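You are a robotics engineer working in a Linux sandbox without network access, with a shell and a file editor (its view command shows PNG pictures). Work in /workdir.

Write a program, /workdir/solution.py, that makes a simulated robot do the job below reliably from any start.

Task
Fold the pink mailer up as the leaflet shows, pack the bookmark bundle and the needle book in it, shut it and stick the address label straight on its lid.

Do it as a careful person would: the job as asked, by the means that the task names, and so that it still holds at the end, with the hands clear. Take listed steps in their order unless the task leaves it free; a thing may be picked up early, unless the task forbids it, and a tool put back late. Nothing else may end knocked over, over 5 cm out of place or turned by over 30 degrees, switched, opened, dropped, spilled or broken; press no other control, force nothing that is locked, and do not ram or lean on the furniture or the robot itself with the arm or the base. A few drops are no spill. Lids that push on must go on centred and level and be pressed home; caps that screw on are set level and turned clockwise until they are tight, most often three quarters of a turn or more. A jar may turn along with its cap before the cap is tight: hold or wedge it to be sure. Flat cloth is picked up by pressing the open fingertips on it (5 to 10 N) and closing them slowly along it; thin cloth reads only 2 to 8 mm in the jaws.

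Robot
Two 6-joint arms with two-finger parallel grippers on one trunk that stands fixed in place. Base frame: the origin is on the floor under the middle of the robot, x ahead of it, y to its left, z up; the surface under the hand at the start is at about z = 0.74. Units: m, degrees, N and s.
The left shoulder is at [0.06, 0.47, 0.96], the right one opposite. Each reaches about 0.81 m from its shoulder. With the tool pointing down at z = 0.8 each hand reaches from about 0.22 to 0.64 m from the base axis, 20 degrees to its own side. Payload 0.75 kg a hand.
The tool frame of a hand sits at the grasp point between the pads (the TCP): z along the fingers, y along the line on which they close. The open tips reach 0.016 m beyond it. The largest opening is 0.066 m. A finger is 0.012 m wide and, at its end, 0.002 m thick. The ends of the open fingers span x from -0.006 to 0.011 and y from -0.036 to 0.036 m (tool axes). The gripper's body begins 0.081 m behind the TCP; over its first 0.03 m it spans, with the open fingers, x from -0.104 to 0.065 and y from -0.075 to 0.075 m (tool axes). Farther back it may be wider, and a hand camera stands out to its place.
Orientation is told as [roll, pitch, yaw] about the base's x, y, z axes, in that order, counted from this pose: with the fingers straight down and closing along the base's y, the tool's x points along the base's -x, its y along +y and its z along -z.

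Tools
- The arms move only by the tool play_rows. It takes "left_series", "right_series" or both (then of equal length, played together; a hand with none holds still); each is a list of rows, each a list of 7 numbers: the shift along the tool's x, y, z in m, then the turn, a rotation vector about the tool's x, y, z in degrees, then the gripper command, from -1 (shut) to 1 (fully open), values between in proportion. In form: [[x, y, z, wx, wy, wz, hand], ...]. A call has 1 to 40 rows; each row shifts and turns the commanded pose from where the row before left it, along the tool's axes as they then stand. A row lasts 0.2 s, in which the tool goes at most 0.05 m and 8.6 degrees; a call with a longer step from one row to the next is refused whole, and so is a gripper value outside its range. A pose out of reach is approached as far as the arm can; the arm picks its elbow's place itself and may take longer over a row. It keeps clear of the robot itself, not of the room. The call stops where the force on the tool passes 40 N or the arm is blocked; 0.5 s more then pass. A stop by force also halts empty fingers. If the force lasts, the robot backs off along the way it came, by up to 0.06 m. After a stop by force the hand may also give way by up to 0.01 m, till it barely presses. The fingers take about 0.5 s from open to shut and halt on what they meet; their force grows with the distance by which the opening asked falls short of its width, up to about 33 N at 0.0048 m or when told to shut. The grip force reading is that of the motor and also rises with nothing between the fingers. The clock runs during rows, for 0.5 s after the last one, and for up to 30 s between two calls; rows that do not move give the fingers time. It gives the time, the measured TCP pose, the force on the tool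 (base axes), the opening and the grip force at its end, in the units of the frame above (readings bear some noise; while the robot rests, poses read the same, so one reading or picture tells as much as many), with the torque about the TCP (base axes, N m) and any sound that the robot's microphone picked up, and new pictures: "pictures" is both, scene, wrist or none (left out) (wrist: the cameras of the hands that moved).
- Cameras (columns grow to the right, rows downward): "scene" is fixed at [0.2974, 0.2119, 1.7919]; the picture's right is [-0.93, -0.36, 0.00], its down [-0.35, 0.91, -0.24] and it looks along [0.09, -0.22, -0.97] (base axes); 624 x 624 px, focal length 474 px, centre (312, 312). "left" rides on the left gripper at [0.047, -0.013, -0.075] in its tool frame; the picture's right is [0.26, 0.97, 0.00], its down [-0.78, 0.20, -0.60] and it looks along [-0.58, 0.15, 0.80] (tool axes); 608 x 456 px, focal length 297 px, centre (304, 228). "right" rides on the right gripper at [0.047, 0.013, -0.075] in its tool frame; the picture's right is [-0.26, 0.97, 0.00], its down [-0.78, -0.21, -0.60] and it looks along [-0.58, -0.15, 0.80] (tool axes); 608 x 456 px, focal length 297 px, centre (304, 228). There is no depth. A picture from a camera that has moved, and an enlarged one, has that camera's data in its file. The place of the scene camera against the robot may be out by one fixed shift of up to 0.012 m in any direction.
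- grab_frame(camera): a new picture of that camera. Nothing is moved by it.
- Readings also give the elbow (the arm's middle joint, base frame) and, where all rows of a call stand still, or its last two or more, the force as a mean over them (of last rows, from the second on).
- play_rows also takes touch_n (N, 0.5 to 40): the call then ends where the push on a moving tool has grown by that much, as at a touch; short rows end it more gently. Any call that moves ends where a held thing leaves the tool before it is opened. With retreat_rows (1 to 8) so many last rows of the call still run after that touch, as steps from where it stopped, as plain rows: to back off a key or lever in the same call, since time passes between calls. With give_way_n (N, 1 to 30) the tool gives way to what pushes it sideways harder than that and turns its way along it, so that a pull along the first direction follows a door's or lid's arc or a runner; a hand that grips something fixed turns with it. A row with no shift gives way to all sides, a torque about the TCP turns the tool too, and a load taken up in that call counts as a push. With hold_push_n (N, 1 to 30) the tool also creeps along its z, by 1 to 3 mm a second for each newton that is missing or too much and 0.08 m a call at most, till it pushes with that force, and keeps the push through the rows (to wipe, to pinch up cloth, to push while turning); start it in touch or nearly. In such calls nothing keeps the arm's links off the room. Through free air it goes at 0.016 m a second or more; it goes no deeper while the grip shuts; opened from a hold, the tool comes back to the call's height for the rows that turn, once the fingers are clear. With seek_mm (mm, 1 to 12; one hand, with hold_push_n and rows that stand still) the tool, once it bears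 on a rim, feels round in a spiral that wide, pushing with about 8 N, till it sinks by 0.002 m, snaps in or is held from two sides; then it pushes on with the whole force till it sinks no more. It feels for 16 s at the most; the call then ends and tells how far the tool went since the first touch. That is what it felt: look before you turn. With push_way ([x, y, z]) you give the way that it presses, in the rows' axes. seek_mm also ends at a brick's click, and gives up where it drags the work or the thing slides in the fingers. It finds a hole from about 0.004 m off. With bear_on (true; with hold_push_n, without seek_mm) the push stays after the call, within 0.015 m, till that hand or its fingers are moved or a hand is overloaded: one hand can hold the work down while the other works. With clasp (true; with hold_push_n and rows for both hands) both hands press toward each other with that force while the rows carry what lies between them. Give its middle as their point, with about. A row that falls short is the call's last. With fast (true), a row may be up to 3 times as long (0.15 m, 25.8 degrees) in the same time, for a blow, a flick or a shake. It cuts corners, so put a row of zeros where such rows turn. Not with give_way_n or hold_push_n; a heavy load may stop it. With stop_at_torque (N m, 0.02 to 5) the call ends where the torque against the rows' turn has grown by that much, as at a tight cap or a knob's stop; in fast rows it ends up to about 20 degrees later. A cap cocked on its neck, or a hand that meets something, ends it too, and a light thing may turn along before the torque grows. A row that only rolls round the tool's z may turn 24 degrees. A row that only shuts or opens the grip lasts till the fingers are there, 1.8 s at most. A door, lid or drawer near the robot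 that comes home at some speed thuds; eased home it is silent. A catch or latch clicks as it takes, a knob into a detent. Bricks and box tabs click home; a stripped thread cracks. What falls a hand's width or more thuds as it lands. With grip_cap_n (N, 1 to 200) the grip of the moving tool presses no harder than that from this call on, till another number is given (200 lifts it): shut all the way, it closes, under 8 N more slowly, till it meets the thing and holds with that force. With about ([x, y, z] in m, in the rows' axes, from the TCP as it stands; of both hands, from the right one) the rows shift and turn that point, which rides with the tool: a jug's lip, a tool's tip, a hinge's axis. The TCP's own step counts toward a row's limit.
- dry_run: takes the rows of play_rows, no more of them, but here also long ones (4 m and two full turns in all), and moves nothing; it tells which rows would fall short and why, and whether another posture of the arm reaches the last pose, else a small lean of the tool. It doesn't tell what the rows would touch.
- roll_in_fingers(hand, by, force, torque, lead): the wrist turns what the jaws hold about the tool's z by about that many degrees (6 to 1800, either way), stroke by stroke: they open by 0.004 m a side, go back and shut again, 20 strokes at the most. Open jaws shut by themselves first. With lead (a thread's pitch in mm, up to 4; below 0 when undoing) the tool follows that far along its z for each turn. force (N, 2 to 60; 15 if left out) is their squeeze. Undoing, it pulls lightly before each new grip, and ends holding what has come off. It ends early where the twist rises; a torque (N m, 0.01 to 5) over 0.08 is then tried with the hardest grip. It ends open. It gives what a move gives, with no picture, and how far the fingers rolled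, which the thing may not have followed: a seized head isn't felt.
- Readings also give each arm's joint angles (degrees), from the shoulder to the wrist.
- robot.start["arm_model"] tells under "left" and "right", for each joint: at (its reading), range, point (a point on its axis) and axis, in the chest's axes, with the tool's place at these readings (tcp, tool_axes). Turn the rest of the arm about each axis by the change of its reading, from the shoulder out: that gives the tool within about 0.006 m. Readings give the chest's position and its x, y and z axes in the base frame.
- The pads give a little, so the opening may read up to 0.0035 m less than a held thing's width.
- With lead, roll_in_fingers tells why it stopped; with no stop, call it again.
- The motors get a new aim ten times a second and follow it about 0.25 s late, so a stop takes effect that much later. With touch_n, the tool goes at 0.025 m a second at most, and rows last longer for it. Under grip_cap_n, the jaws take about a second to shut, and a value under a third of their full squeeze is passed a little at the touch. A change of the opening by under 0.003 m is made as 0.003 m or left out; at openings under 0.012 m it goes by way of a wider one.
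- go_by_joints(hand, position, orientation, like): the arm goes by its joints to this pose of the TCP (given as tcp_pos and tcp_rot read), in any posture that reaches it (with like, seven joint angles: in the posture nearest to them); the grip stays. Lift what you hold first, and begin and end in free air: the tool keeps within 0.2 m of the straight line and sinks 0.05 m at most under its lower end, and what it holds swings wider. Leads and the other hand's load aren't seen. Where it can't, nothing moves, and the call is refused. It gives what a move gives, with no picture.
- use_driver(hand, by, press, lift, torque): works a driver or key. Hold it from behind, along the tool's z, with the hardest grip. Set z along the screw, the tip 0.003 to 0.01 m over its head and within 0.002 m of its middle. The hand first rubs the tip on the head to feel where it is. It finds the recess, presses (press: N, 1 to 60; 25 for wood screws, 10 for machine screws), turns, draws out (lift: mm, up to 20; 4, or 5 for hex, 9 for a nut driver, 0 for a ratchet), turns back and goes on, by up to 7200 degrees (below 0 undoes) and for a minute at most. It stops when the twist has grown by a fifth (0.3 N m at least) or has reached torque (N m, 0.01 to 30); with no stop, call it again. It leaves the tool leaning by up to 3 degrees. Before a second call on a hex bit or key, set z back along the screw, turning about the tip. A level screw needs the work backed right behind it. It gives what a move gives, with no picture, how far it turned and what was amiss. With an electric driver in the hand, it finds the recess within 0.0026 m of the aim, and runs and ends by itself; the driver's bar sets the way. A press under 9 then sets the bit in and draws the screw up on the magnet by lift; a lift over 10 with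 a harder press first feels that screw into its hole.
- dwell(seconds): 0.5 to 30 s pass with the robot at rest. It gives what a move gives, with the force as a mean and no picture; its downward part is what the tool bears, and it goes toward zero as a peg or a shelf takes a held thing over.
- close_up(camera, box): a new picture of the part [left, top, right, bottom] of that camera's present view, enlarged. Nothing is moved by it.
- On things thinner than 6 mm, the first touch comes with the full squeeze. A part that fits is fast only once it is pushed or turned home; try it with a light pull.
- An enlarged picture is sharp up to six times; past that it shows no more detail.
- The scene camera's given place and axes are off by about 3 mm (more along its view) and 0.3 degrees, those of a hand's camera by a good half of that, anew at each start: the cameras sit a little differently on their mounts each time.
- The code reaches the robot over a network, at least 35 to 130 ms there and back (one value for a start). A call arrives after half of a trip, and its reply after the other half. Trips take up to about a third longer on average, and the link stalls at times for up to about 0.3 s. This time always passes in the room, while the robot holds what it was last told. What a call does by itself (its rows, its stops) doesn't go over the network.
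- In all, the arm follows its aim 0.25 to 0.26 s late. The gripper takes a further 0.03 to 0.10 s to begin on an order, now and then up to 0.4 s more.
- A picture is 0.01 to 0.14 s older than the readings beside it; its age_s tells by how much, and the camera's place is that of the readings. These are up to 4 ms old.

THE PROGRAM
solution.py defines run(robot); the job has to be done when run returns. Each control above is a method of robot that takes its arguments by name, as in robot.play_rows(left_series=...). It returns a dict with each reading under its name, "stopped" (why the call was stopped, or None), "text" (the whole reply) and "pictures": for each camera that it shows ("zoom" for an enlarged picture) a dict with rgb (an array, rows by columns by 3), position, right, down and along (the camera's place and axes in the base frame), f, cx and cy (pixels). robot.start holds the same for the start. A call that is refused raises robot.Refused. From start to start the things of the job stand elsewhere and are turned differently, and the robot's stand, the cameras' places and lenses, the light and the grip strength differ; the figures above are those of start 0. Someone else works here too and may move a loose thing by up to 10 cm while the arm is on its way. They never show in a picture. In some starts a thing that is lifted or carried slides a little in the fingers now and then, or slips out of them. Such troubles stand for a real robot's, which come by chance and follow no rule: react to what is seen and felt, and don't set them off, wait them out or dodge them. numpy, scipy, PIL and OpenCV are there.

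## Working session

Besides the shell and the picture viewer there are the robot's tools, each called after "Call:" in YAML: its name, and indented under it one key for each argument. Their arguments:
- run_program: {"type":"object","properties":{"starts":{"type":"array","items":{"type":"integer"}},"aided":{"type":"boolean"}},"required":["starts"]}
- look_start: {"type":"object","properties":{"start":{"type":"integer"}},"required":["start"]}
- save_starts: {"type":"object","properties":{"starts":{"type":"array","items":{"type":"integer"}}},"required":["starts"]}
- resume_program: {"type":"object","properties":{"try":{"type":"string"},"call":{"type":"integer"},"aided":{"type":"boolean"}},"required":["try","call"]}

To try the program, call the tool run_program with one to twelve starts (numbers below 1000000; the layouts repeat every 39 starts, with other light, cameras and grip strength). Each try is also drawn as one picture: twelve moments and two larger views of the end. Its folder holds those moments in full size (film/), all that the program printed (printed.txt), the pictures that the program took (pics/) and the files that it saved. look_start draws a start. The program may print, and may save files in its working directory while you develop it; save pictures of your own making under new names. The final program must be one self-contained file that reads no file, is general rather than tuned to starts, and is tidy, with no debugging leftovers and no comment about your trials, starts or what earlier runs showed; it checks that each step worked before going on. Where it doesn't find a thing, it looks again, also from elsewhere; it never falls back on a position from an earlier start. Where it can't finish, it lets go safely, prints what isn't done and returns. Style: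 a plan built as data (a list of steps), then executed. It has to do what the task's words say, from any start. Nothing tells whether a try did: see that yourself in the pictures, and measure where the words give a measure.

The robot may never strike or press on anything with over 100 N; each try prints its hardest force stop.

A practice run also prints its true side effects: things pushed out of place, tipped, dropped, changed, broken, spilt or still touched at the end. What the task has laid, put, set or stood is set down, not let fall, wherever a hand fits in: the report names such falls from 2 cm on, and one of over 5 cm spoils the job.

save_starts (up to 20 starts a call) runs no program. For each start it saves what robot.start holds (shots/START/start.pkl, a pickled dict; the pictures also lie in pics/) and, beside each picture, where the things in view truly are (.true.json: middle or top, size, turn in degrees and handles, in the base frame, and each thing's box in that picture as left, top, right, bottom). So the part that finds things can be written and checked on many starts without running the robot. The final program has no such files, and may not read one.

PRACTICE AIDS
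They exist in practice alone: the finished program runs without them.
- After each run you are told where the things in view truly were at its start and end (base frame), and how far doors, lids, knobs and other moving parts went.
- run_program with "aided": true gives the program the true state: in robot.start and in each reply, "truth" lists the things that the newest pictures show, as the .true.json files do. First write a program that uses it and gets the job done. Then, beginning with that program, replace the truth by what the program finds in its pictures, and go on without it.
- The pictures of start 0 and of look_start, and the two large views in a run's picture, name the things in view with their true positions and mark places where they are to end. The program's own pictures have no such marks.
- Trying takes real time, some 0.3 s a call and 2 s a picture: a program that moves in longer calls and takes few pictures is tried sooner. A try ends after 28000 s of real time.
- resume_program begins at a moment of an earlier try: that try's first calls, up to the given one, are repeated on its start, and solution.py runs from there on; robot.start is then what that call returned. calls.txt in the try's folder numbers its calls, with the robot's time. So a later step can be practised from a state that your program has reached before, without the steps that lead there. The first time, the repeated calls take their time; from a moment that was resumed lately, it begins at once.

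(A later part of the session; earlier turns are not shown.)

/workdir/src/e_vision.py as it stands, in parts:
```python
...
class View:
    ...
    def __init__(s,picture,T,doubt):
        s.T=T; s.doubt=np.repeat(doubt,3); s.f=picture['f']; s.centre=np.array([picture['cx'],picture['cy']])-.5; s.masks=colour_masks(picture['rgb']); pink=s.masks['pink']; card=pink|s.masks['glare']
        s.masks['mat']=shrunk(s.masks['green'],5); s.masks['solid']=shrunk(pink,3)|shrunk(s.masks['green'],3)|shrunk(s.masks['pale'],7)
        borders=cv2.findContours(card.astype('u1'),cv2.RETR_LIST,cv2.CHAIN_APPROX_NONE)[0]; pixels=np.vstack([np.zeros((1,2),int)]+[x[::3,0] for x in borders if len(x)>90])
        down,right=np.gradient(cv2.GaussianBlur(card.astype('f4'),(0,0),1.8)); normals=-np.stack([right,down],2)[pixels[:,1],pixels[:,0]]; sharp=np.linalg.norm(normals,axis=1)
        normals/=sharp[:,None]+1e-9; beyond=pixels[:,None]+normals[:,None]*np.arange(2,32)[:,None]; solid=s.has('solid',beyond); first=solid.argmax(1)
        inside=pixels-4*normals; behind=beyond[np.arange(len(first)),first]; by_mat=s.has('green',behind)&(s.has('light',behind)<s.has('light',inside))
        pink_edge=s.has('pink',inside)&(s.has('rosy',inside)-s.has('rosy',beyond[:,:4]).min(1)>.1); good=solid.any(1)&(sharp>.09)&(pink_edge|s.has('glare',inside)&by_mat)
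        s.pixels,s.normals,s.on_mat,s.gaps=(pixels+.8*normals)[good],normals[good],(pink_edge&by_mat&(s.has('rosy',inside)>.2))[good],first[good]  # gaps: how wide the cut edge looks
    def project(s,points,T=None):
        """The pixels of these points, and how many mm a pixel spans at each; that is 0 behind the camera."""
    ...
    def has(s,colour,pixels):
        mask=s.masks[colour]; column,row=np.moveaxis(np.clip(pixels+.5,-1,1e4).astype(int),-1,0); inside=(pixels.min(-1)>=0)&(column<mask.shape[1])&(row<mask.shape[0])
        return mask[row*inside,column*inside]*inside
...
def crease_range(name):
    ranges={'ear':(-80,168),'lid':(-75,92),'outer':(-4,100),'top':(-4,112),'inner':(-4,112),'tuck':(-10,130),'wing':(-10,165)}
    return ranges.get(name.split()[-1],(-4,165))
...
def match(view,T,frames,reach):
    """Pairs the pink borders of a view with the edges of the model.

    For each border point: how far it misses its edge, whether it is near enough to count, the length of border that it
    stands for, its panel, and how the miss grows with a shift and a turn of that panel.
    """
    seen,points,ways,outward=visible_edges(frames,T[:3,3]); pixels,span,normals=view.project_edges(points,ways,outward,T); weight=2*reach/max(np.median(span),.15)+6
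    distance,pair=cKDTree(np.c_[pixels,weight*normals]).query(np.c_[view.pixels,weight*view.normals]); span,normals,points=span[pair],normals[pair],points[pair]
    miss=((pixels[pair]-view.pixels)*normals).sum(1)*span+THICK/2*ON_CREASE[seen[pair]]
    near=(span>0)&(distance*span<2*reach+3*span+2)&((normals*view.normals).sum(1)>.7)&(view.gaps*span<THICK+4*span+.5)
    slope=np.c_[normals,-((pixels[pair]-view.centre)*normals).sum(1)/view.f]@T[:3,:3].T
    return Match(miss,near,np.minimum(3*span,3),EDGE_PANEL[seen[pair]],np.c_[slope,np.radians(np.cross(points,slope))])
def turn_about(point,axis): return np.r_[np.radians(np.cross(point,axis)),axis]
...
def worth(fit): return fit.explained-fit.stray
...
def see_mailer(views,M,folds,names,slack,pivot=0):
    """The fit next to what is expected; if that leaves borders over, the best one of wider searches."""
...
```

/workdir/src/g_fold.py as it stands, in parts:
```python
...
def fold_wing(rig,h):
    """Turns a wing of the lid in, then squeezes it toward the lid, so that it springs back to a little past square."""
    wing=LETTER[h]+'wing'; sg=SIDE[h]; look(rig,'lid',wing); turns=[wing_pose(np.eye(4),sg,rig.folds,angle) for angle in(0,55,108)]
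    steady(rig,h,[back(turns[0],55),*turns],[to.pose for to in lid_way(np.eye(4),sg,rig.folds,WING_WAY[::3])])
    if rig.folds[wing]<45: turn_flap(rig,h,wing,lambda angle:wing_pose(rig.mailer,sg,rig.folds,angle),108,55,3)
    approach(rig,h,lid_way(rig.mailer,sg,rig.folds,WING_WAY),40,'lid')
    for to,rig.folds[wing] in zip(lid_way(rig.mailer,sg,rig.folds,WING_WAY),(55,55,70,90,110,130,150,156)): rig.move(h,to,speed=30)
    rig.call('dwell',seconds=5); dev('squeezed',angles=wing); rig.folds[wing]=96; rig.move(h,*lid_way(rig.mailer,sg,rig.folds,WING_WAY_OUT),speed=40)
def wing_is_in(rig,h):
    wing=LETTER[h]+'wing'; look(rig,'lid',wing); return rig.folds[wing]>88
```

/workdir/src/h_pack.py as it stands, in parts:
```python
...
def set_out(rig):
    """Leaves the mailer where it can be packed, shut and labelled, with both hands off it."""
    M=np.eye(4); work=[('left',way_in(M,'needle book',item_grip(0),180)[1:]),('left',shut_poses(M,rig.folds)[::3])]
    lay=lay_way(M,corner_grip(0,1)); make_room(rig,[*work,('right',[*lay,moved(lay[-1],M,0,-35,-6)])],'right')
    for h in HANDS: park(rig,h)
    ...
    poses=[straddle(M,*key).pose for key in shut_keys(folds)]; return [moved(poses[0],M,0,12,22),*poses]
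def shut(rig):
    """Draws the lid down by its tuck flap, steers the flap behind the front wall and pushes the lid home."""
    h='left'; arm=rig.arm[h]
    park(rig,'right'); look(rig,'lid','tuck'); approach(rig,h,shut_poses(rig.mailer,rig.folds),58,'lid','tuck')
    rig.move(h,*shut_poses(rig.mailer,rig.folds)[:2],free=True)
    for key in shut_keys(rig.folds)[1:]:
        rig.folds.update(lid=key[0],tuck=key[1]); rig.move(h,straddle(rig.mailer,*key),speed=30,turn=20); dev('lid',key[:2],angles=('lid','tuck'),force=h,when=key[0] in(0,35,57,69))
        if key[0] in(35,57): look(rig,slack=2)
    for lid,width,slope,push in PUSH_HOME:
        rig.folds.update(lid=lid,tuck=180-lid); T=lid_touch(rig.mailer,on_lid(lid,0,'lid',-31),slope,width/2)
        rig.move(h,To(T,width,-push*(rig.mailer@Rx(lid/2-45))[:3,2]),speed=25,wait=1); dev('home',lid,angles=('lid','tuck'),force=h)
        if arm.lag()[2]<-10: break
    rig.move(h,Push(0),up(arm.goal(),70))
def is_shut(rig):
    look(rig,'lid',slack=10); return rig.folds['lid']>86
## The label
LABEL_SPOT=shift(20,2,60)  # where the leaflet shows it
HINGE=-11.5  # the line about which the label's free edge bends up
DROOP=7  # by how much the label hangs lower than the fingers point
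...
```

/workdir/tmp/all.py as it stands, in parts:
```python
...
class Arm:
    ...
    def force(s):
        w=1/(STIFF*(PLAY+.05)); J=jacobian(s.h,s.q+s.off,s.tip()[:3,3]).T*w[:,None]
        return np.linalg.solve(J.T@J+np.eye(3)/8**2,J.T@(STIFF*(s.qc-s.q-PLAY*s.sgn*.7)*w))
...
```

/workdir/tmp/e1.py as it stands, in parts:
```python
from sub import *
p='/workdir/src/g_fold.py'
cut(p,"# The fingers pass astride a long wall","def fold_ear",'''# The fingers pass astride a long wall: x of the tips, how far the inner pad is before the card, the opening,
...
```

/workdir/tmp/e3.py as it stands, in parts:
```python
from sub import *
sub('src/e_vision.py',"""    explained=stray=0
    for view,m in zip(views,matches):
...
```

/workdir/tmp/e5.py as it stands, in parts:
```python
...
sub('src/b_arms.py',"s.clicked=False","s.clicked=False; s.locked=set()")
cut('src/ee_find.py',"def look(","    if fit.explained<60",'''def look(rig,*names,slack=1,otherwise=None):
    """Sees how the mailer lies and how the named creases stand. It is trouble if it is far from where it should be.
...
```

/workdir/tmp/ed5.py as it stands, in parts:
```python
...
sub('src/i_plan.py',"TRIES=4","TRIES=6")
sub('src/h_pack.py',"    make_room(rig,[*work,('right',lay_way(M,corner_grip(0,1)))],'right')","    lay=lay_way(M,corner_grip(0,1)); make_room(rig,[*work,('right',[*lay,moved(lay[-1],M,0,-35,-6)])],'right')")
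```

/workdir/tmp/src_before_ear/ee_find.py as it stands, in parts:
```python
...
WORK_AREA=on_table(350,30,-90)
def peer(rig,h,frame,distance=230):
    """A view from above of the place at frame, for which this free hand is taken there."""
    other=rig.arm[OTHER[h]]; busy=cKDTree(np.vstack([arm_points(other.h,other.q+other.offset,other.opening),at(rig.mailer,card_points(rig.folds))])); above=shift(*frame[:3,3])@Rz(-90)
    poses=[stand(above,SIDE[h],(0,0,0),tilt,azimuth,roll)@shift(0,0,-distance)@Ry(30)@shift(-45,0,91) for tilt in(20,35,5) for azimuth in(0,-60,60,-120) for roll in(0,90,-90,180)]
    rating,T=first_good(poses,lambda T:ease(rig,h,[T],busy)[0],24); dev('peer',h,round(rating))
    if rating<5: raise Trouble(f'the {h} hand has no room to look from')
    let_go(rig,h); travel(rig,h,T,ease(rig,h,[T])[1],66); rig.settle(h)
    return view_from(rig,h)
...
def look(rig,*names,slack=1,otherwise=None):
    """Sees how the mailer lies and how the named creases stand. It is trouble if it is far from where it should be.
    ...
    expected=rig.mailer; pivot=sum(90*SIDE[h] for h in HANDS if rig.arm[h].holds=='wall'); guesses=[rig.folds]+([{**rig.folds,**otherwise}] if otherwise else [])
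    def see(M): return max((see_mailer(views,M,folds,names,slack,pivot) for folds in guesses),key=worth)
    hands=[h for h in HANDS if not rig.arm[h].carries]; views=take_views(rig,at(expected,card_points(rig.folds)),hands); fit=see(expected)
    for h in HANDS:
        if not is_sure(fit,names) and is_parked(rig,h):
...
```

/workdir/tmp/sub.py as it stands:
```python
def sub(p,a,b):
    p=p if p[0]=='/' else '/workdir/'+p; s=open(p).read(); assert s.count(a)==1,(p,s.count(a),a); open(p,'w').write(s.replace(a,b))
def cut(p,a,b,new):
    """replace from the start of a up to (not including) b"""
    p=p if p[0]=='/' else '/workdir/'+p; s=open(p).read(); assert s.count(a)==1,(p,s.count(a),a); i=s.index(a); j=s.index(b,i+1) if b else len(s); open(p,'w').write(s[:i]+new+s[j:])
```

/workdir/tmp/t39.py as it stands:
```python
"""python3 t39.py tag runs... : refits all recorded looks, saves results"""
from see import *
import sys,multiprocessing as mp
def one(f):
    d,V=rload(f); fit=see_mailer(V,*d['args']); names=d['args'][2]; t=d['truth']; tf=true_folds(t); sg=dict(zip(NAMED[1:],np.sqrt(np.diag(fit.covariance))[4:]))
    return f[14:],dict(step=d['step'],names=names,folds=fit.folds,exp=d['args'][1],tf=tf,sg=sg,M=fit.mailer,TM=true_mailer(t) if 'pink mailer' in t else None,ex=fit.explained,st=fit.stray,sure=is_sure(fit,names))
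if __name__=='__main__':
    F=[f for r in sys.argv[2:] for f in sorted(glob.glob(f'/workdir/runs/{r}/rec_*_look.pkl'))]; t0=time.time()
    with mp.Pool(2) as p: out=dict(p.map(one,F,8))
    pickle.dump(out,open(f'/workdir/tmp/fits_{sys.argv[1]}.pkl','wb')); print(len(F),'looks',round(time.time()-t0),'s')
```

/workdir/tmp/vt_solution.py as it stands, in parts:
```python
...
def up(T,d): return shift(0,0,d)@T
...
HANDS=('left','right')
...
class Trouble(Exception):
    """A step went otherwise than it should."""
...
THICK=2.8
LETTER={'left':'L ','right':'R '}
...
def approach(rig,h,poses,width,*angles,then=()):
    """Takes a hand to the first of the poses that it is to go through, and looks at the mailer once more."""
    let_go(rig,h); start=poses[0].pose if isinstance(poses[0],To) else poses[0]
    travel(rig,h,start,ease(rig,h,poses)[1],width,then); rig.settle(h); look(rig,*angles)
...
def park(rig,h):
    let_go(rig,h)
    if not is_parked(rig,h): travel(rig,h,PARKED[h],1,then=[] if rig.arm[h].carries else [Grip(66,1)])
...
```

View /workdir/tmp/sheet.png

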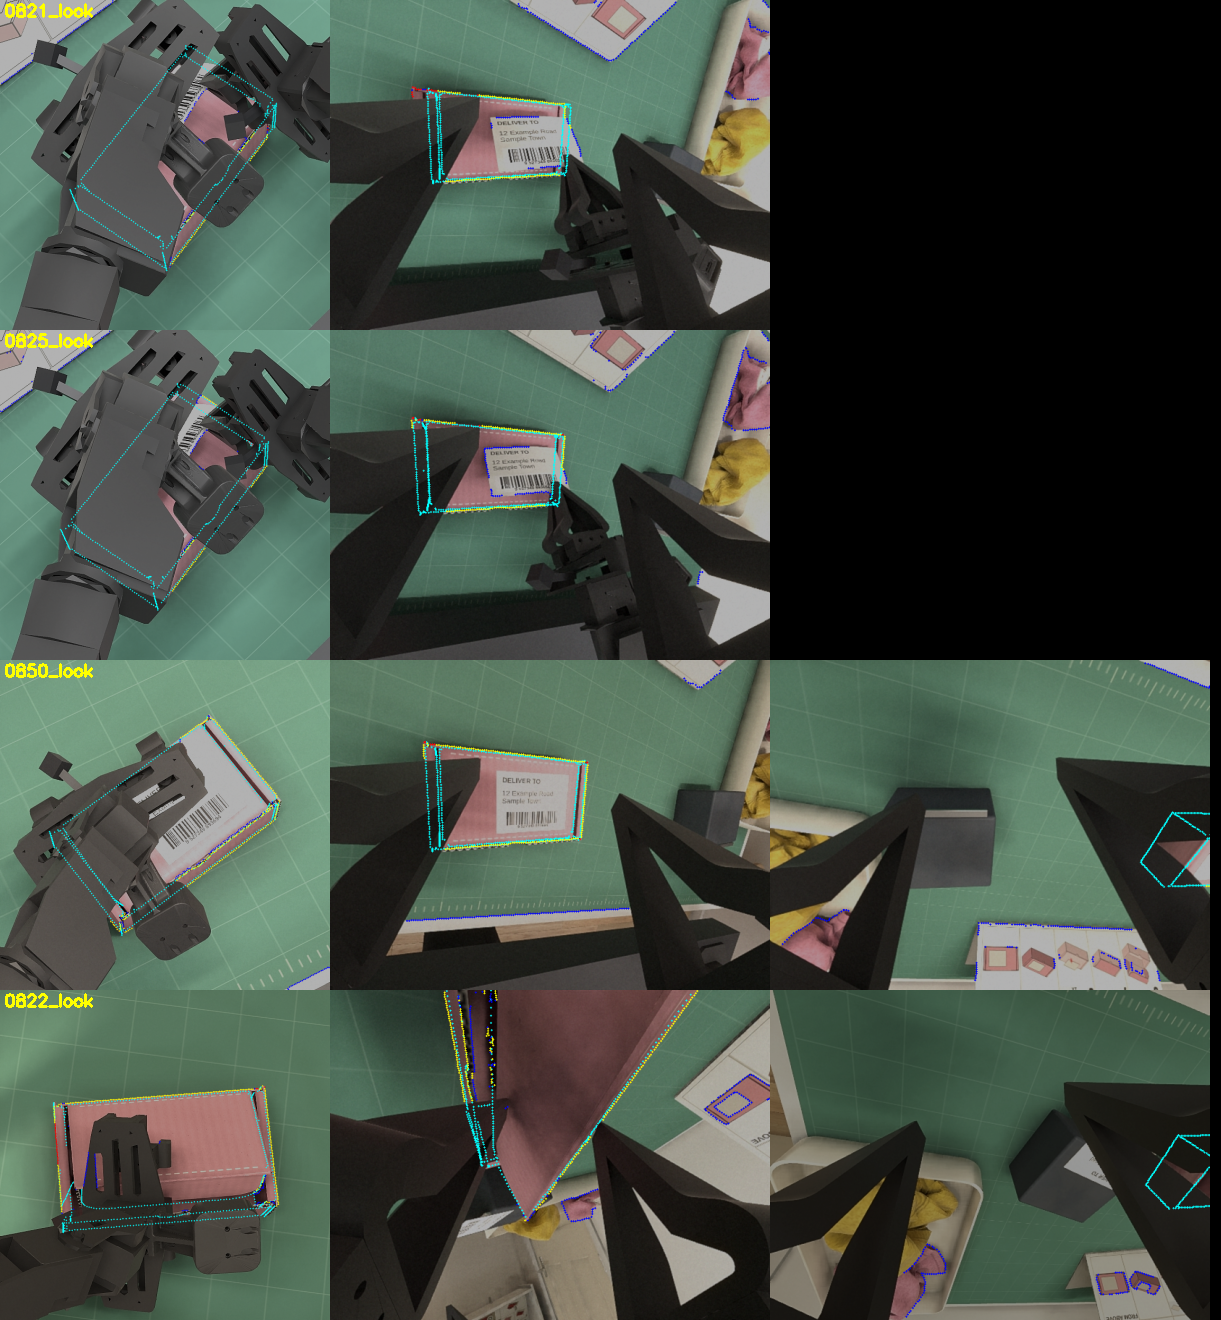

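```bash
cd /workdir; python3 - <<'EOF'
import sys; sys.path.insert(0,'tmp')
from sub import *
p='src/e_vision.py'
sub(p,"        s.pixels,s.normals,s.on_mat,s.gaps=(pixels+.8*normals)[good],normals[good],(pink_edge&by_mat&(s.has('rosy',inside)>.2))[good],first[good]  # gaps: how wide the cut edge looks\n",
"        s.pixels,s.normals,s.is_pink,s.on_mat=(pixels+.8*normals)[good],normals[good],pink_edge[good],(pink_edge&by_mat&(s.has('rosy',inside)>.2))[good]\n        s.gaps=first[good]  # how wide the cut edge looks\n")
sub(p,"&(view.gaps*span<THICK+4*span+.5)\n","&(view.gaps*span<THICK+4*span+.5)\n    near&=view.is_pink|(reach<4)  # a washed-out border may as well belong to something white\n")
EOF
cd tmp; timeout 570 python3 t39.py new '099_*' 089_start19 089_start32 089_start34 089_start3; python3 t40.py old new 12 | grep -v "roll the" | cut -c1-200 | head -70
```

```text
1962 looks 238 s
1962 named rms 3.63 >5: 163 >10: 126 >20: 85 | other >10: 79 >20: 17 | unsure 138 | explained 1192 stray 27.4 | pos [1.03 0.62] 4
1962 named rms 3.54 >5: 155 >10: 117 >20: 76 | other >10: 79 >20: 17 | unsure 120 | explained 1210 stray 22.5 | pos [1.   0.64] 4
099_start39/rec_0368 fold the left front ea 1318/33>1320/23 d0  LFE* t97 e30: 30(s15)>30(s15)
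099_start39/rec_0802 shut the lid 648/3>669/8 d0  tuck t118 e113: 118(s1)>105(s1)
099_start51/rec_0475 fold the right front e 770/40>1077/22 d1 sure>True RFE* t96 e30: 32(s6)>95(s1)
099_start51/rec_0571 bend the tuck flap 471/6>764/1 d0 sure>True
099_start51/rec_0583 bend the tuck flap 451/18>845/1 d2 sure>True
099_start51/rec_0639 fold the left wing in 1049/13>1069/4 d1 sure>True
099_start51/rec_0787 shut the lid 467/6>542/6 d0 sure>True
099_start51/rec_0850 let go of the label 755/18>797/16 d5 
099_start53/rec_0241 raise the front wall 1312/170>1312/28 d0 sure>True
099_start53/rec_0247 stand the front wall u 1329/175>1329/78 d0 sure>True
099_start79/rec_0360 fold the left back ear 884/18>1283/13 d0 sure>True
099_start79/rec_0366 fold the left back ear 986/14>1335/12 d1  LBE* t-34 e-34: 65(s4)>-35(s1)
099_start79/rec_0411 raise the left side 735/14>1185/12 d0 sure>True
099_start79/rec_0602 bend the tuck flap 551/50>668/8 d9 
099_start79/rec_0629 fold the right wing in 947/8>1093/5 d0 sure>True
099_start79/rec_0640 fold the right wing in 850/2>997/5 d2  RW* t12 e13: 165(s1)>10(s1)
099_start79/rec_0644 fold the right wing in 1180/7>1258/7 d0  RW* t12 e165: 165(s1)>10(s1)
099_start79/rec_0778 shut the lid 508/18>606/7 d0  tuck t98 e95: 110(s2)>97(s1)
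099_start79/rec_0824 shut the lid 509/59>751/60 d0  lid* t92 e84: 76(s2)>80(s3)
099_start79/rec_0849 shut the lid 509/69>718/82 d14 sure>True lid* t92 e84: 69(s2)>83(s2) tuck* t88 e98: 105(s1)>100(s1)
099_start79/rec_0866 shut the lid 620/114>681/77 d3 sure>True
099_start79/rec_0870 shut the lid 972/122>1019/104 d0 sure>True
099_start79/rec_0948 rub the label down 966/45>967/35 d5 
089_start19/rec_0825 lay the label on the l 396/15>421/15 d1 sure>True
089_start34/rec_0387 raise the left side 1312/26>1430/26 d0 sure>True
089_start34/rec_0822 shut the lid 673/4>636/40 d0  LW t94 e91: 91(s5)>77(s1)
089_start34/rec_0890 lay the label on the l 548/70>575/35 d1 sure>True lid t78 e90: 92(s1)>55(s1)
089_start34/rec_0906 lay the label on the l 494/61>490/44 d3 sure>True
089_start3/rec_0459 fold the right front e 645/19>653/16 d0 sure>True
```

```bash
cd /workdir; awk '/ == 12 /{p=1} / == 13 /{p=0} p' runs/099_start102/log.txt | cut -c1-170 | head -42;  awk '/ == 7 /{p=1} / == 8 /{p=0} p' runs/099_start79/log.txt | cut -c1-170; for d in runs/099_start*; do echo -n "${d##*/}: "; grep "squeezed [0-9]" $d/log.txt | sed 's/.*squeezed \([0-9.]*\).*lag\(\[[^]]*\]\).*/\2/' | tr '\n' ' '; grep -o "[LR][FB]E=[0-9]*/[0-9]*(e94" $d/log.txt | cut -d'(' -f1 | awk -F= '!s[$1]++' | tr '\n' ' '; echo; done
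```

```text
499 735 == 12 roll the right side in and lock it
502 735 look (0.1,0.1,-0.0) err(-5.3,4.1,-0.0) 1449/30
502 735 place 20 [370.  60.] -90
504 740 dragged left lag[ 1 -2  1] F[-3 -1  5]
508 741 look (-1.6,1.3,0.0) err(-4.6,5.3,0.0) 1525/30
513 750 look (-0.2,0.1,0.1) err(-4.8,5.4,0.2) 1142/22
515 756 roll lag[-5 -3 -1] F[13 -8  5]
516 757 roll lag[-1 -3 -2] F[10 -7  5]
517 759 roll lag[ 0 -2 -1] F[11 -8  3]
518 760 roll lag[ 3 -1 -3] F[ 9 -6  3]
519 761 roll lag[ 4  1 -2] F[11 -9  2]
520 762 roll lag[ 4  1 -2] F[15 -9  4]
521 764 shut 18.9 lag[ 3  1 -1] F[-19  11  -1]
522 766 shut 16.8 lag[ 3  1 -3] F[-14  10   1]
523 768 shut 15.0 lag[ 2  1 -4] F[-14   8   1]
524 770 shut 14.7 lag[ 2  1 -1] F[-14  10   0]
529 774 look (0.3,0.1,0.4) err(-3.5,5.5,0.6) 675/160 RO=98/51(e90,s3) RT=47/57(e90,s11) RI=86/38(e90,s11)
529 774 look (0.3,0.0,0.4) err(-3.5,5.4,0.6) 794/21 RO=52/51(e52,s1) RT=48/57(e54,s9) RI=49/38(e62,s10)
529 774 TROUBLE the right side has sprung back
534 782 look (0.3,0.2,0.9) err(-5.1,4.7,0.5) 1266/19 RO=51/999(e52,s1) RT=50/57(e48,s8) RI=46/38(e49,s9)
534 782 look (0.3,0.2,0.9) err(-5.1,4.6,0.5) 1266/19 RO=51/999(e52,s1) RT=47/57(e54,s8) RI=49/38(e62,s9)
534 782 NOT DONE roll the right side in and lock it
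537 782 look (0.0,0.2,0.0) err(-5.1,4.9,0.5) 1279/20
543 791 look (0.1,-0.2,-0.0) err(-5.0,4.6,0.5) 1314/21
545 795 pinch side wall 8.4
549 796 look (2.0,-1.4,-1.4) err(-4.0,5.2,0.1) 982/19
555 804 look (0.0,-0.9,-0.3) err(-4.1,5.3,0.8) 1121/21
557 808 roll lag[-3 -3 -2] F[12 -9  4]
558 809 roll lag[-2 -2  0] F[10 -7  2]
559 810 roll lag[-2 -1  0] F[11 -9  1]
560 812 roll lag[ 0 -1 -1] F[11 -8  2]
561 813 roll lag[ 1 -1 -1] F[11 -8  2]
562 814 roll lag[ 2  0 -2] F[12 -9  3]
563 815 roll lag[ 2  0 -1] F[13 -9  2]
564 816 roll lag[2 0 0] F[ 15 -10   2]
565 818 shut 10.1 lag[1 0 0] F[-12   8  -2]
566 820 down 8.4 False lag[2 2 2] F[-18  10   0]
567 821 down 8.4 False lag[ 2  1 -4] F[ 15 -11   7]
568 822 down 9.1 False lag[ 2  0 -7] F[ 17 -12  10]
569 824 heard: click
569 824 down 10.1 True lag[ 1 -1 -8] F[14 -8 12]
574 829 look (-1.9,1.2,0.8) err(-3.9,5.6,0.6) 827/21 RO=89/90(e90,s1) RT=52/80(e90,s10) RI=89/100(e90,s10)
374 563 == 7 raise the left side
377 563 look (0.1,-0.1,-0.0) err(3.0,6.3,0.2) 1028/15
377 563 tight place 8
385 587 look (-0.2,-0.0,-0.0) err(2.8,6.2,0.1) 778/9
386 590 hold right lag[-1  0  2] F[-2  1 16]
389 590 look (0.1,0.2,-0.0) err(3.0,6.4,0.1) 689/14
395 599 look (0.4,-0.4,-0.0) err(2.3,5.9,0.1) 763/14 LI=6/0(e0,s9)
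401 608 look (0.1,0.3,0.1) err(2.5,6.2,0.2) 759/12
402 614 hooked lag[ 0  1 -2] F[-5 -8  3]
406 618 look (0.5,0.0,0.1) err(3.0,6.2,0.3) 916/16 LO=-4/999(e44,s1) LI=5/0(e14,s6)
406 618 NOT DONE raise the left side
411 626 look (-0.3,-0.4,-0.2) err(2.6,5.8,0.1) 735/14 LI=4/0(e5,s7)
412 629 lag [ 0.7 -0.8  0.8]
413 632 pinch L inner 56.0
414 636 pried 54.8 lag[0 1 0] F[-10 -10  24]
419 639 look (0.1,0.4,0.2) err(2.7,6.2,0.3) 509/71 LI=7/11(e4,s6)
424 648 look (0.3,-0.1,-0.1) err(3.1,6.1,0.1) 816/12 RFE=0/-13(e-2,s1)
425 654 hooked lag[ 3 -2  4] F[-7 -9  4]
429 658 look (0.4,0.1,-0.0) err(3.3,6.3,1.1) 1060/13 LO=36/999(e44,s1) LI=12/14(e14,s4) RFE=-1/-13(e0,s2)
099_start102: [-2  4  1] [ 1 -2 -1] [ 0  0 -2] [ 0  1 -1] LFE=97/97 LBE=95/95 RFE=102/96 RBE=97/96 
099_start39: [-2  3  0] [ 2 -4  0] [0 2 2] [ 3  1 -2] LFE=97/97 LBE=96/95 RFE=96/96 RBE=96/96 
099_start44: [-3  4  2] [ 4 -1  1] [1 2 1] [-1  0 -1] LFE=99/97 LBE=95/94 RFE=95/95 RBE=94/94 
099_start47: [-1  4  1] [ 6 -5  4] [-1  0  1] [ 5  3 -3] LFE=98/96 LBE=94/92 RFE=94/95 RBE=98/99 
099_start51: [-4  4 -2] [ 1 -2  2] [ 1  0 -1] [ 4  3 -3] LFE=101/97 LBE=94/93 RFE=94/96 RBE=96/98 
099_start53: [-1  2 -1] [ 3 -3  0] [2 3 1] [-1  0  0] LFE=96/96 LBE=93/93 RFE=102/94 RBE=95/93 
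099_start55: [-4  3  3] [ 7 -5  1] [-1  0  0] [ 2  2 -4] LFE=96/96 LBE=90/90 RFE=91/96 RBE=97/95 
099_start60: [-2  4  0] [ 4 -4  1] [ 1  0 -1] [ 2  3 -3] LFE=96/96 LBE=94/95 RFE=99/96 RBE=96/95 
099_start61: [0 3 2] [ 0 -2 -5] [0 1 1] [ 1  0 -5] LFE=98/97 LBE=97/95 RFE=95/95 RBE=95/96 
099_start70: [0 4 0] [-1 -3  1] [ 1 -1 -2] [ 1 -2 -6] LFE=95/96 LBE=95/96 RFE=90/91 RBE=97/95 
099_start72: [-2  4  1] [0 0 1] [ 1  0 -1] [ 0 -1  2] LFE=94/93 LBE=97/96 RFE=92/92 RBE=91/92 
099_start79: [-2  5  1] [ 1 -1  0] [-2  0  0] [ 3  1 -2] LFE=94/97 LBE=95/95 RFE=92/92 RBE=95/999 
```

```bash
cd /workdir; python3 - <<'EOF'
import sys; sys.path.insert(0,'tmp')
from sub import *
sub('src/e_vision.py',"ranges={'ear':(-80,168),","ranges={'ear':(-80,120),")
sub('src/e_vision.py',"'wing':(-10,165)}","'wing':(-35,120)}")
sub('src/ee_find.py',"    def see(M): return max((see_mailer(views,M,folds,names,slack,pivot) for folds in guesses),key=worth)\n",
"    def see(M):\n        fits=[see_mailer(views,M,folds,names,slack,pivot) for folds in guesses]; return max(fits,key=lambda fit:worth(fit)+6*(fit is fits[0]))\n")
sub('src/g_fold.py',"look(rig,'lid',wing); return rig.folds[wing]>88","look(rig,'lid',wing); return 88<rig.folds[wing]<112")
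sub('src/h_pack.py',"""    park(rig,'right'); look(rig,'lid','tuck'); approach(""","""    park(rig,'right'); look(rig,'lid','tuck')
    if wings_out(rig) and rig.folds['lid']<20:
        fold_wing(rig,wings_out(rig)[0]); set_out(rig); raise Trouble('a wing of the lid stood out')
    approach(""")
sub('src/h_pack.py',"def shut(rig):","def wings_out(rig): return [h for h in HANDS if rig.folds[LETTER[h]+'wing']<55]\ndef shut(rig):")
sub('src/h_pack.py',"look(rig,'lid',slack=10); return rig.folds['lid']>86","look(rig,'lid',slack=10); return rig.folds['lid']>86 and not wings_out(rig)")
EOF
python3 build.py quiet resume=99.79:19 stop=20
```

```text
resume 099_start79 call 760
```

Call:
resume_program:
  try: "099_start79"
  call: 760
  aided: true

```text
start 79: the program ran to its end; ended at 1160 s after 39 calls; force stops 0; side effects: none; picture: runs/100_start79/film.png
truly, at the start (base frame, m): pink mailer middle [0.324, 0.001, 0.741], turned -99.0 degrees; bookmark bundle middle [0.444, 0.355, 0.753], turned 40.0 degrees; pink mailer inside top [0.328, 0.001, 0.743], turned -99.0 degrees; needle book middle [0.508, 0.272, 0.753], turned 34.0 degrees; address label middle [0.363, -0.39, 0.815], turned -95.0 degrees; pink mailer left inner wall middle [0.352, 0.185, 0.741], turned to -0.0 degrees (shut 90.0, open 0.0); pink mailer left wall top middle [0.347, 0.153, 0.741], turned to -0.0 degrees (shut 90.0, open 0.0); pink mailer left outer wall middle [0.342, 0.121, 0.741], turned to -0.0 degrees (shut 90.0, open 0.0); pink mailer left back ear middle [0.419, 0.098, 0.741], turned to 0.0 degrees (shut 90.0, open 0.0); pink mailer left front ear middle [0.262, 0.122, 0.741], turned to -0.0 degrees (shut 90.0, open 0.0); white order tray middle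 [0.478, 0.312, 0.746], turned 38.0 degrees; pink mailer right outer wall middle [0.306, -0.118, 0.741], turned to -0.0 degrees (shut 90.0, open 0.0); pink mailer right back ear middle [0.386, -0.119, 0.741], turned to 0.0 degrees (shut 90.0, open 0.0); pink mailer left lid wing middle [0.498, 0.077, 0.741], turned to 0.0 degrees (shut 90.0, open 0.0); pink mailer back wall middle [0.404, -0.011, 0.741], turned to -0.0 degrees (shut 90.0, open 0.0); pink mailer right wall top middle [0.301, -0.15, 0.741], turned to -0.0 degrees (shut 90.0, open 0.0)
truly, at the end (base frame, m): pink mailer middle [0.351, 0.026, 0.742], turned -78.0 degrees; address label middle [0.363, -0.39, 0.815], turned -95.0 degrees; pink mailer lid middle [0.355, 0.027, 0.817], turned to 70.0 degrees (shut 90.0, open 0.0); pink mailer tuck flap middle [0.306, 0.016, 0.807], turned to 102.3 degrees (shut 90.0, open 0.0); pink mailer front wall middle [0.3, 0.015, 0.771], turned to 88.3 degrees (shut 90.0, open 0.0); pink mailer left wall top middle [0.333, 0.112, 0.8], turned to 93.7 degrees (shut 90.0, open 0.0); pink mailer right lid wing middle [0.377, -0.071, 0.821], turned to -12.6 degrees (shut 90.0, open 0.0); pink mailer right wall top middle [0.37, -0.06, 0.8], turned to 95.1 degrees (shut 90.0, open 0.0); pink mailer back wall middle [0.401, 0.037, 0.771], turned to 90.8 degrees (shut 90.0, open 0.0); pink mailer left front ear middle [0.304, 0.106, 0.77], turned to 89.5 degrees (shut 90.0, open 0.0); pink mailer left outer wall middle [0.332, 0.115, 0.771], turned to 89.5 degrees (shut 90.0, open 0.0); pink mailer right inner wall middle [0.369, -0.056, 0.771], turned to 84.2 degrees (shut 90.0, open 0.0); pink mailer right front ear middle [0.341, -0.066, 0.77], turned to 89.4 degrees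 (shut 90.0, open 0.0); pink mailer right outer wall middle [0.37, -0.063, 0.771], turned to 89.5 degrees (shut 90.0, open 0.0); label feeder middle [0.41, -0.395, 0.777], turned -95.0 degrees; white order tray middle [0.478, 0.312, 0.746], turned 38.0 degrees
truly, parts that move: pink mailer left inner wall turns from 90 (shut) to 0 (open) degrees: -0 at the start, -0 to 111 on the way, 85.6 at the end; pink mailer left wall top turns from 90 (shut) to 0 (open) degrees: -0 at the start, -0.7 to 98.4 on the way, 93.7 at the end; pink mailer left outer wall turns from 90 (shut) to 0 (open) degrees: -0 at the start, -6.4 to 90.6 on the way, 89.5 at the end; pink mailer left back ear turns from 90 (shut) to 0 (open) degrees: 0 at the start, -61.1 to 161.1 on the way, 89.5 at the end; pink mailer left front ear turns from 90 (shut) to 0 (open) degrees: -0 at the start, -29.1 to 164.3 on the way, 89.5 at the end; pink mailer right outer wall turns from 90 (shut) to 0 (open) degrees: -0 at the start, -7.6 to 90.6 on the way, 89.5 at the end; pink mailer right back ear turns from 90 (shut) to 0 (open) degrees: 0 at the start, -61.1 to 163.8 on the way, 89.5 at the end; pink mailer left lid wing turns from 90 (shut) to 0 (open) degrees: 0 at the start, -1.7 to 158.5 on the way, 91.6 at the end
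calls 799 sim 1159 real 42
```

```bash
cd /workdir; cat runs/100_start79/log.txt | cut -c1-170
```

```text
760 1110 == 19 shut the lid
763 1110 look (-0.0,-0.3,-0.1) err(4.4,3.9,0.6) 816/16 lid=-35/-34(e-35,s3) tuck=69/999(e69,s1) RW=122/999(e165,s1)
768 1120 look (-0.3,0.1,0.0) err(4.1,4.0,0.7) 1033/11 lid=-34/-34(e-35,s2) tuck=69/70(e69,s1) RW=120/12(e122,s1)
772 1127 lid (0, 90) lag[3 1 2] F[ 9  7 -1]
775 1132 lid (35, 95) lag[2 3 3] F[12  6  0]
778 1132 look (-0.3,-1.2,0.3) err(5.0,3.6,0.9) 522/18 RW=120/12(e120,s1)
781 1138 lid (57, 113) lag[3 2 2] F[0 0 6]
784 1138 look (-1.7,-4.5,0.0) err(4.1,3.0,0.9) 618/1 RW=120/-0(e120,s5)
786 1141 lid (69, 112) lag[3 0 2] F[-1 -1  9]
787 1143 home 74 lag[ 3 -4 -2] F[-2  1 11]
788 1145 home 80 lag[ 5 -6 -1] F[-1  2 11]
789 1146 home 86 lag[ 7 -5  1] F[-3  1 11]
790 1148 home 91 lag[ 7 -5 -1] F[-8 -1 18]
794 1150 look (-4.1,-18.1,1.8) err(4.9,4.2,0.7) 516/77 lid=92/70(e91,s1) RW=120/-13(e120,s1)
794 1150 unsure 516 77
794 1150 peer right 24
799 1159 look (-0.2,0.1,-0.1)  735/139 lid=92/999(e91,s1)
799 1159 == end
```

```bash
cd /workdir/tmp; python3 see.py 100.79 330 1 763 768 794 799 -f
```

```text
0763_look.pkl 816 16 RT=90/95 RI=90/85 LT=88/94
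0768_look.pkl 1033 11 RT=90/95 RW=120/12 LI=90/86
0794_look.pkl 516 77 lid=92/70 tuck=92/102 RT=90/95 RI=90/84 RW=120/-13 LI=90/86
0799_look.pkl 735 139
```

View /workdir/tmp/sheet.png

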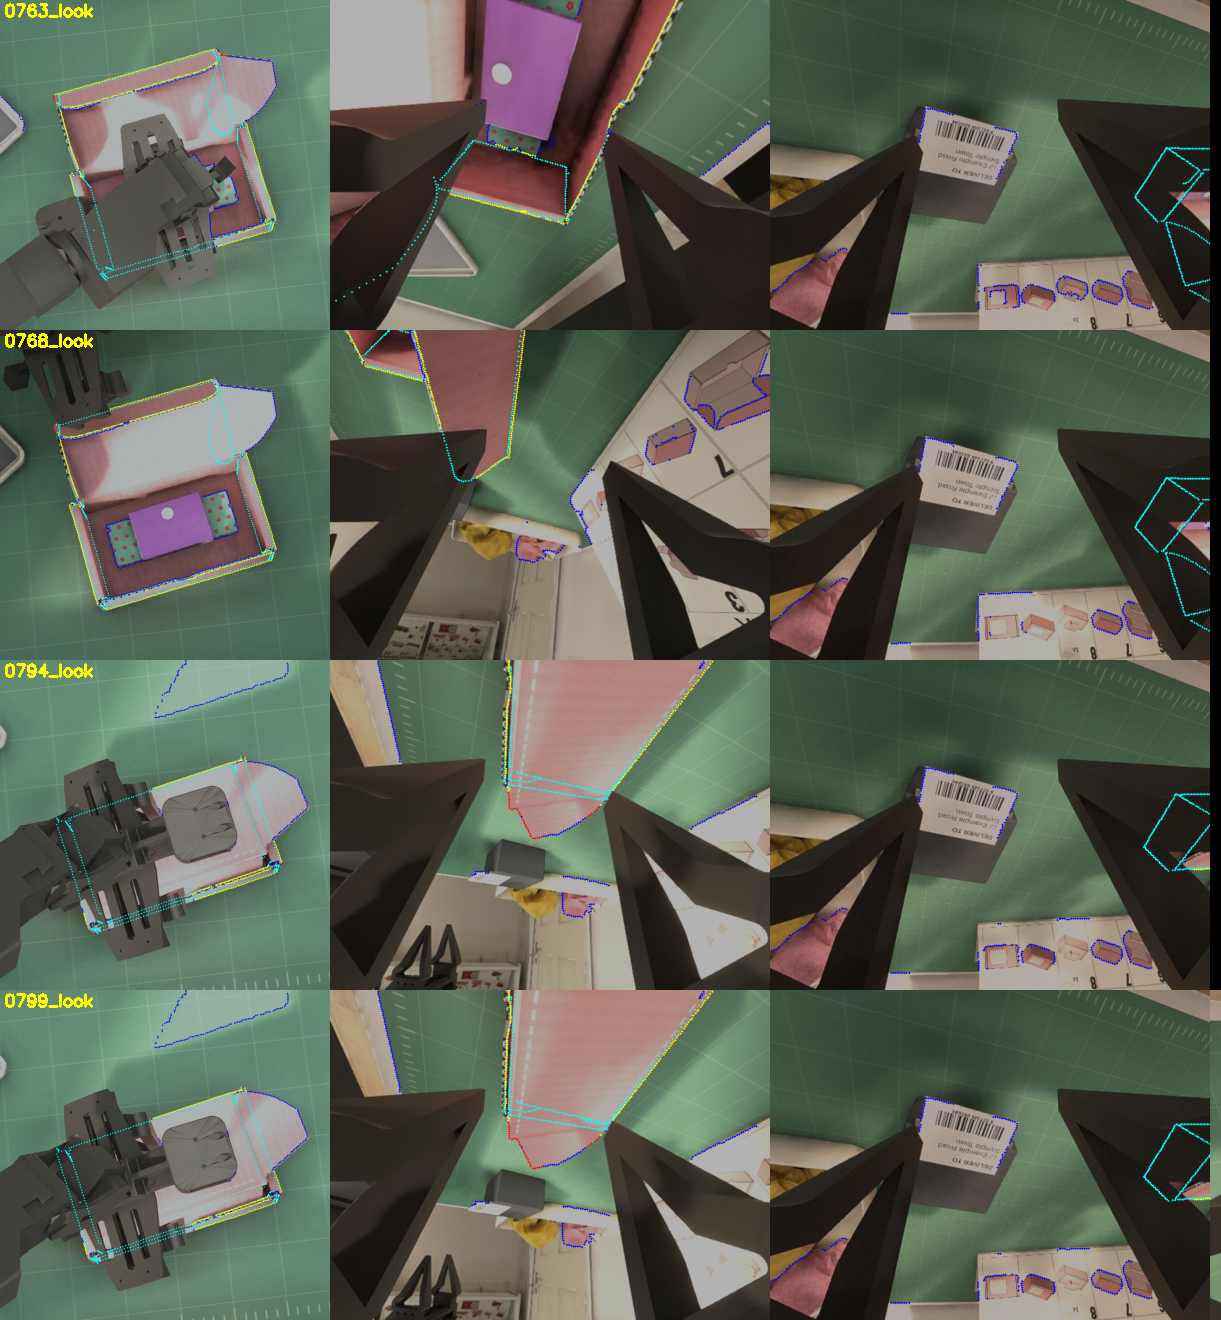

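```bash
cd /workdir; python3 - <<'EOF'
import sys; sys.path.insert(0,'tmp')
from sub import *
sub('src/h_pack.py',"park(rig,'right'); look(rig,'lid','tuck')\n","park(rig,'right'); look(rig,'lid','tuck','L wing','R wing')\n")
cut('src/h_pack.py',"def is_shut(rig):","## The label",'''def is_shut(rig):
    """A lid that stands ajar shows only from the side."""
    look(rig,slack=10); peer(rig,'left',up(rig.mailer,60),260,SLANTS[::-1]); look(rig,'lid','L wing','R wing',otherwise={'lid':70,'tuck':103})
    return rig.folds['lid']>86 and not wings_out(rig)
''')
sub('src/h_pack.py',"260,SLANTS[::-1])","260,(50,35))")
sub('src/ee_find.py',"def peer(rig,h,frame,distance=230):","def peer(rig,h,frame,distance=230,tilts=(20,35,5)):")
sub('src/ee_find.py',"for tilt in(20,35,5) for azimuth in(0,-60,60,-120)","for tilt in tilts for azimuth in(0,-60,60,-120)")
EOF
grep -n "def peer" dev/*.py; cat > tmp/x_shut.py <<'EOF'
def wings_out(rig): return []
EOF
python3 build.py quiet resume=99.79:19 stop=20 tries=1 extra=tmp/x_shut.py; cat src/d_room.py
```

```text
resume 099_start79 call 760
## Room for the hands
def shell(x,y,z,step=14):
    """Points on the faces of a box."""
    axes=[np.linspace(a,b,int((b-a)/step)+2) for a,b in(x,y,z)]; points=np.array(np.meshgrid(*axes)).reshape(3,-1).T
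    return points[np.any([np.isin(points[:,i],axes[i][[0,-1]]) for i in range(3)],0)]
def finger_points():
    points=[]
    for depth in(0,10,22,36,53,70,85):
        across=np.linspace(np.interp(depth,[0,75],[-5.8,-32]),np.interp(depth,[0,55,70],[5.8,16,26]),2+depth//30)
        points+=[(x,y,-depth) for x in across for y in(0,np.interp(depth,[0,53,70],[2.2,24,26]))]
    return np.array(points)
FINGER=finger_points()
BODY=np.vstack([shell((-32,20),(-77,77),(-117,-88)),shell((20,62),(-30,30),(-108,-83)),shell((-122,-60),(-27,27),(-155,-110)),shell((-30,26),(-28,28),(-235,-117),20)])
FOREARM=shell((-25,25),(-25,25),(-300,10),25)
PLATFORM=(shift(-130,0,825),np.array([300,700,40]))  # what the arms stand on: middle and half sizes
def fingers(width): one=FINGER+[0,max(width,0)/2,0]; return np.vstack([one,one*[1,-1,1]])
def arm_points(h,q,width):
    frames=links(h,q); return np.vstack([at(frames[5]@TIP,np.vstack([fingers(width),BODY])),at(frames[3],FOREARM)])
def box_room(box,points):
    d=np.abs(at(inv(box[0]),points))-box[1]; return (np.linalg.norm(np.maximum(d,0),axis=1)+np.minimum(d.max(1),0)).min()
def leaflet_room(rig,points):
    """The leaflet leans away from the far end of the work area."""
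    return ((points-[rig.far_end,0,TABLE])@[-sind(60),0,cosd(60)]).min()
def ease(rig,h,poses,avoid=None,touch=None,width=66):
    """Rates how much room and reach a hand has along these poses, and tells which way its wrist must bend.

    avoid holds further points to keep away from; touch names a thing that the fingers may meet.
    """
    poses=[x.pose if isinstance(x,To) else x for x in poses]
    path=[between(A,B,t) for A,B in zip(poses,poses[1:]) for t in(0,.25,.5,.75)]+poses[-1:]; postures=[ik(h,T@inv(TIP)) for T in path]
    if not all(postures): return -99,0
    q=np.array(postures)-rig.arm[h].offset
    spare=np.min([np.minimum(q-LIMITS[:,0],LIMITS[:,1]-q).min(2),np.abs(q[...,4])-10,(q[...,2]-25)/2],0).min(0)
    spare[np.abs(np.diff(q,axis=0,prepend=q[:1])).max((0,2))>90]=-50
    body,tips=[np.vstack([at(T,points) for T in path[::2]]) for points in(BODY,fingers(width))]
    room=[box_room(PLATFORM,body),2*(body[:,2].min()-TABLE),leaflet_room(rig,body)+25]+[box_room(box,body) for box in rig.things.values()]+[3*box_room(box,tips) for name,box in rig.things.items() if name!=touch]
    if avoid is not None: room.append(avoid.query(np.vstack([body,tips]),distance_upper_bound=60)[0].min()-8)
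    way=np.argmax(np.minimum(spare,12)+4*(np.array([1,-1])*rig.arm[h].q_wanted[4]>0))
    return min(2*spare.max(),*room),(1,-1)[way]
def first_good(options,rate,enough=16):
    """The rating and the first option that rates well enough, or else the best one."""
    best=(-np.inf,None)
    for option in options:
        rating=rate(option)
        if rating>=enough: return enough,option
        if rating>best[0]: best=rating,option
    return best
def place_for(rig,work):
    """A rating and a place for the mailer with room for work: pairs of a hand and poses in the mailer's frame."""
    card=card_points(rig.folds); best=[-np.inf]
    grid=[(x,y,yaw) for x in(370,355,385,340,305,290) for y in range(-100,221,10) for yaw in(-90,-100,-80,-110)]
    grid.sort(key=lambda p:2*abs(p[0]-370)+abs(p[1]-rig.mailer[1,3])+5*abs(p[2]+90))
    def rate(M,rating):
        for h,poses in work:
            if rating<=best[0]: break
            rating=min(rating,ease(rig,h,[M@T for T in poses])[0])
        best[0]=max(best[0],rating)
        return rating
    def card_room(M): return 3*min(leaflet_room(rig,at(M,card)),*[box_room(box,at(M,card)) for box in rig.things.values()])
    here=rate(rig.mailer,99)
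    if here>=10: return 21,rig.mailer
    rating,place=first_good((on_table(*p) for p in grid),lambda M:rate(M,card_room(M)),20)
    return (rating,place) if rating>here+3 else (here,rig.mailer)
def handier(rig,work):
    """The hand for which work(hand) finds the better place."""
    return max(HANDS,key=lambda h:place_for(rig,work(h))[0])
def room_test(rig,h):
    """A function that tells how far a posture of this arm keeps from everything."""
    other=rig.arm[OTHER[h]]; arm=cKDTree(arm_points(other.h,other.q_wanted+other.offset,other.opening))
    card=cKDTree(at(rig.mailer,card_points(rig.folds)))
    def room(q,width):
        points=arm_points(h,q+rig.arm[h].offset,width)
        return min(card.query(points,distance_upper_bound=40)[0].min(),arm.query(points,distance_upper_bound=60)[0].min()-15,points[:,2].min()-TABLE,leaflet_room(rig,points),
                   box_room(PLATFORM,points[:-len(FOREARM)]),*[box_room(box,points) for box in rig.things.values()])
    return room
def travel(rig,h,T,bend=0,width=None,then=(),direct=True):
    """Takes a free hand to T by the shortest of some routes that keeps clear of everything."""
    arm=rig.arm[h]; arm.offset=arm.usual_offset; room=room_test(rig,h); outward=-SIDE[h]; width=arm.width if width is None else width
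    start,end=arm.q_wanted,arm.solve(T,bend=bend)
    def exits(q):
        yield []
        here=arm.tip(q)
        for way_out in(up(here,60),back(here,60),shift(0,60*outward,70)@here,shift(-50,40*outward,80)@here,up(back(here,70),80),shift(-30,130*outward,130)@here):
            try: near=arm.solve(way_out,q)
            except OutOfReach: continue
            if np.abs(near-q).max()<60: yield [near]
    def aside(q): return np.r_[-8*outward,-5,100,q[3:]]
    pairs=[(a,b) for a in exits(start) for b in exits(end)]
    routes=[[*a,*b,end] for a,b in pairs if direct]+[[*a,aside((a or [start])[0]),aside((b or [end])[0]),*b,end] for a,b in pairs]
    routes.sort(key=lambda route:np.abs(np.diff([start,*route],axis=0)*[2,2,2,1,1,.5]).max(1).sum()+10*len(route))
    ends=[(arm.tip(q)[:3,3],room(q,width)-3) for q in(start,end)]; legs={}
    def needed(q): return min(25,*[there+.2*np.linalg.norm(arm.tip(q)[:3,3]-place) for place,there in ends])
    def margin(route):
        for a,b in zip([start,*route],route):
            key=a.tobytes()+b.tobytes()
            if key not in legs: legs[key]=min(room(q,width)-needed(q) for q in arm.swing(a,b))
            yield legs[key]
    spare,route=first_good(routes,lambda route:min(margin(route)),0)
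    dev('tight way',h,round(spare),when=spare<0)
    if width<arm.width: rig.move(h,Grip(width,2))
    if arm.is_gripping() and not arm.carries: raise Trouble(f'the {h} fingers have caught hold of something')
    try: rig.move(h,Grip(width,1),*map(Swing,route),*then,speed=100,free=True)
    except Refusal:
        if not direct: raise
        dev('detour',h); travel(rig,h,T,bend,width,then,direct=False)
```

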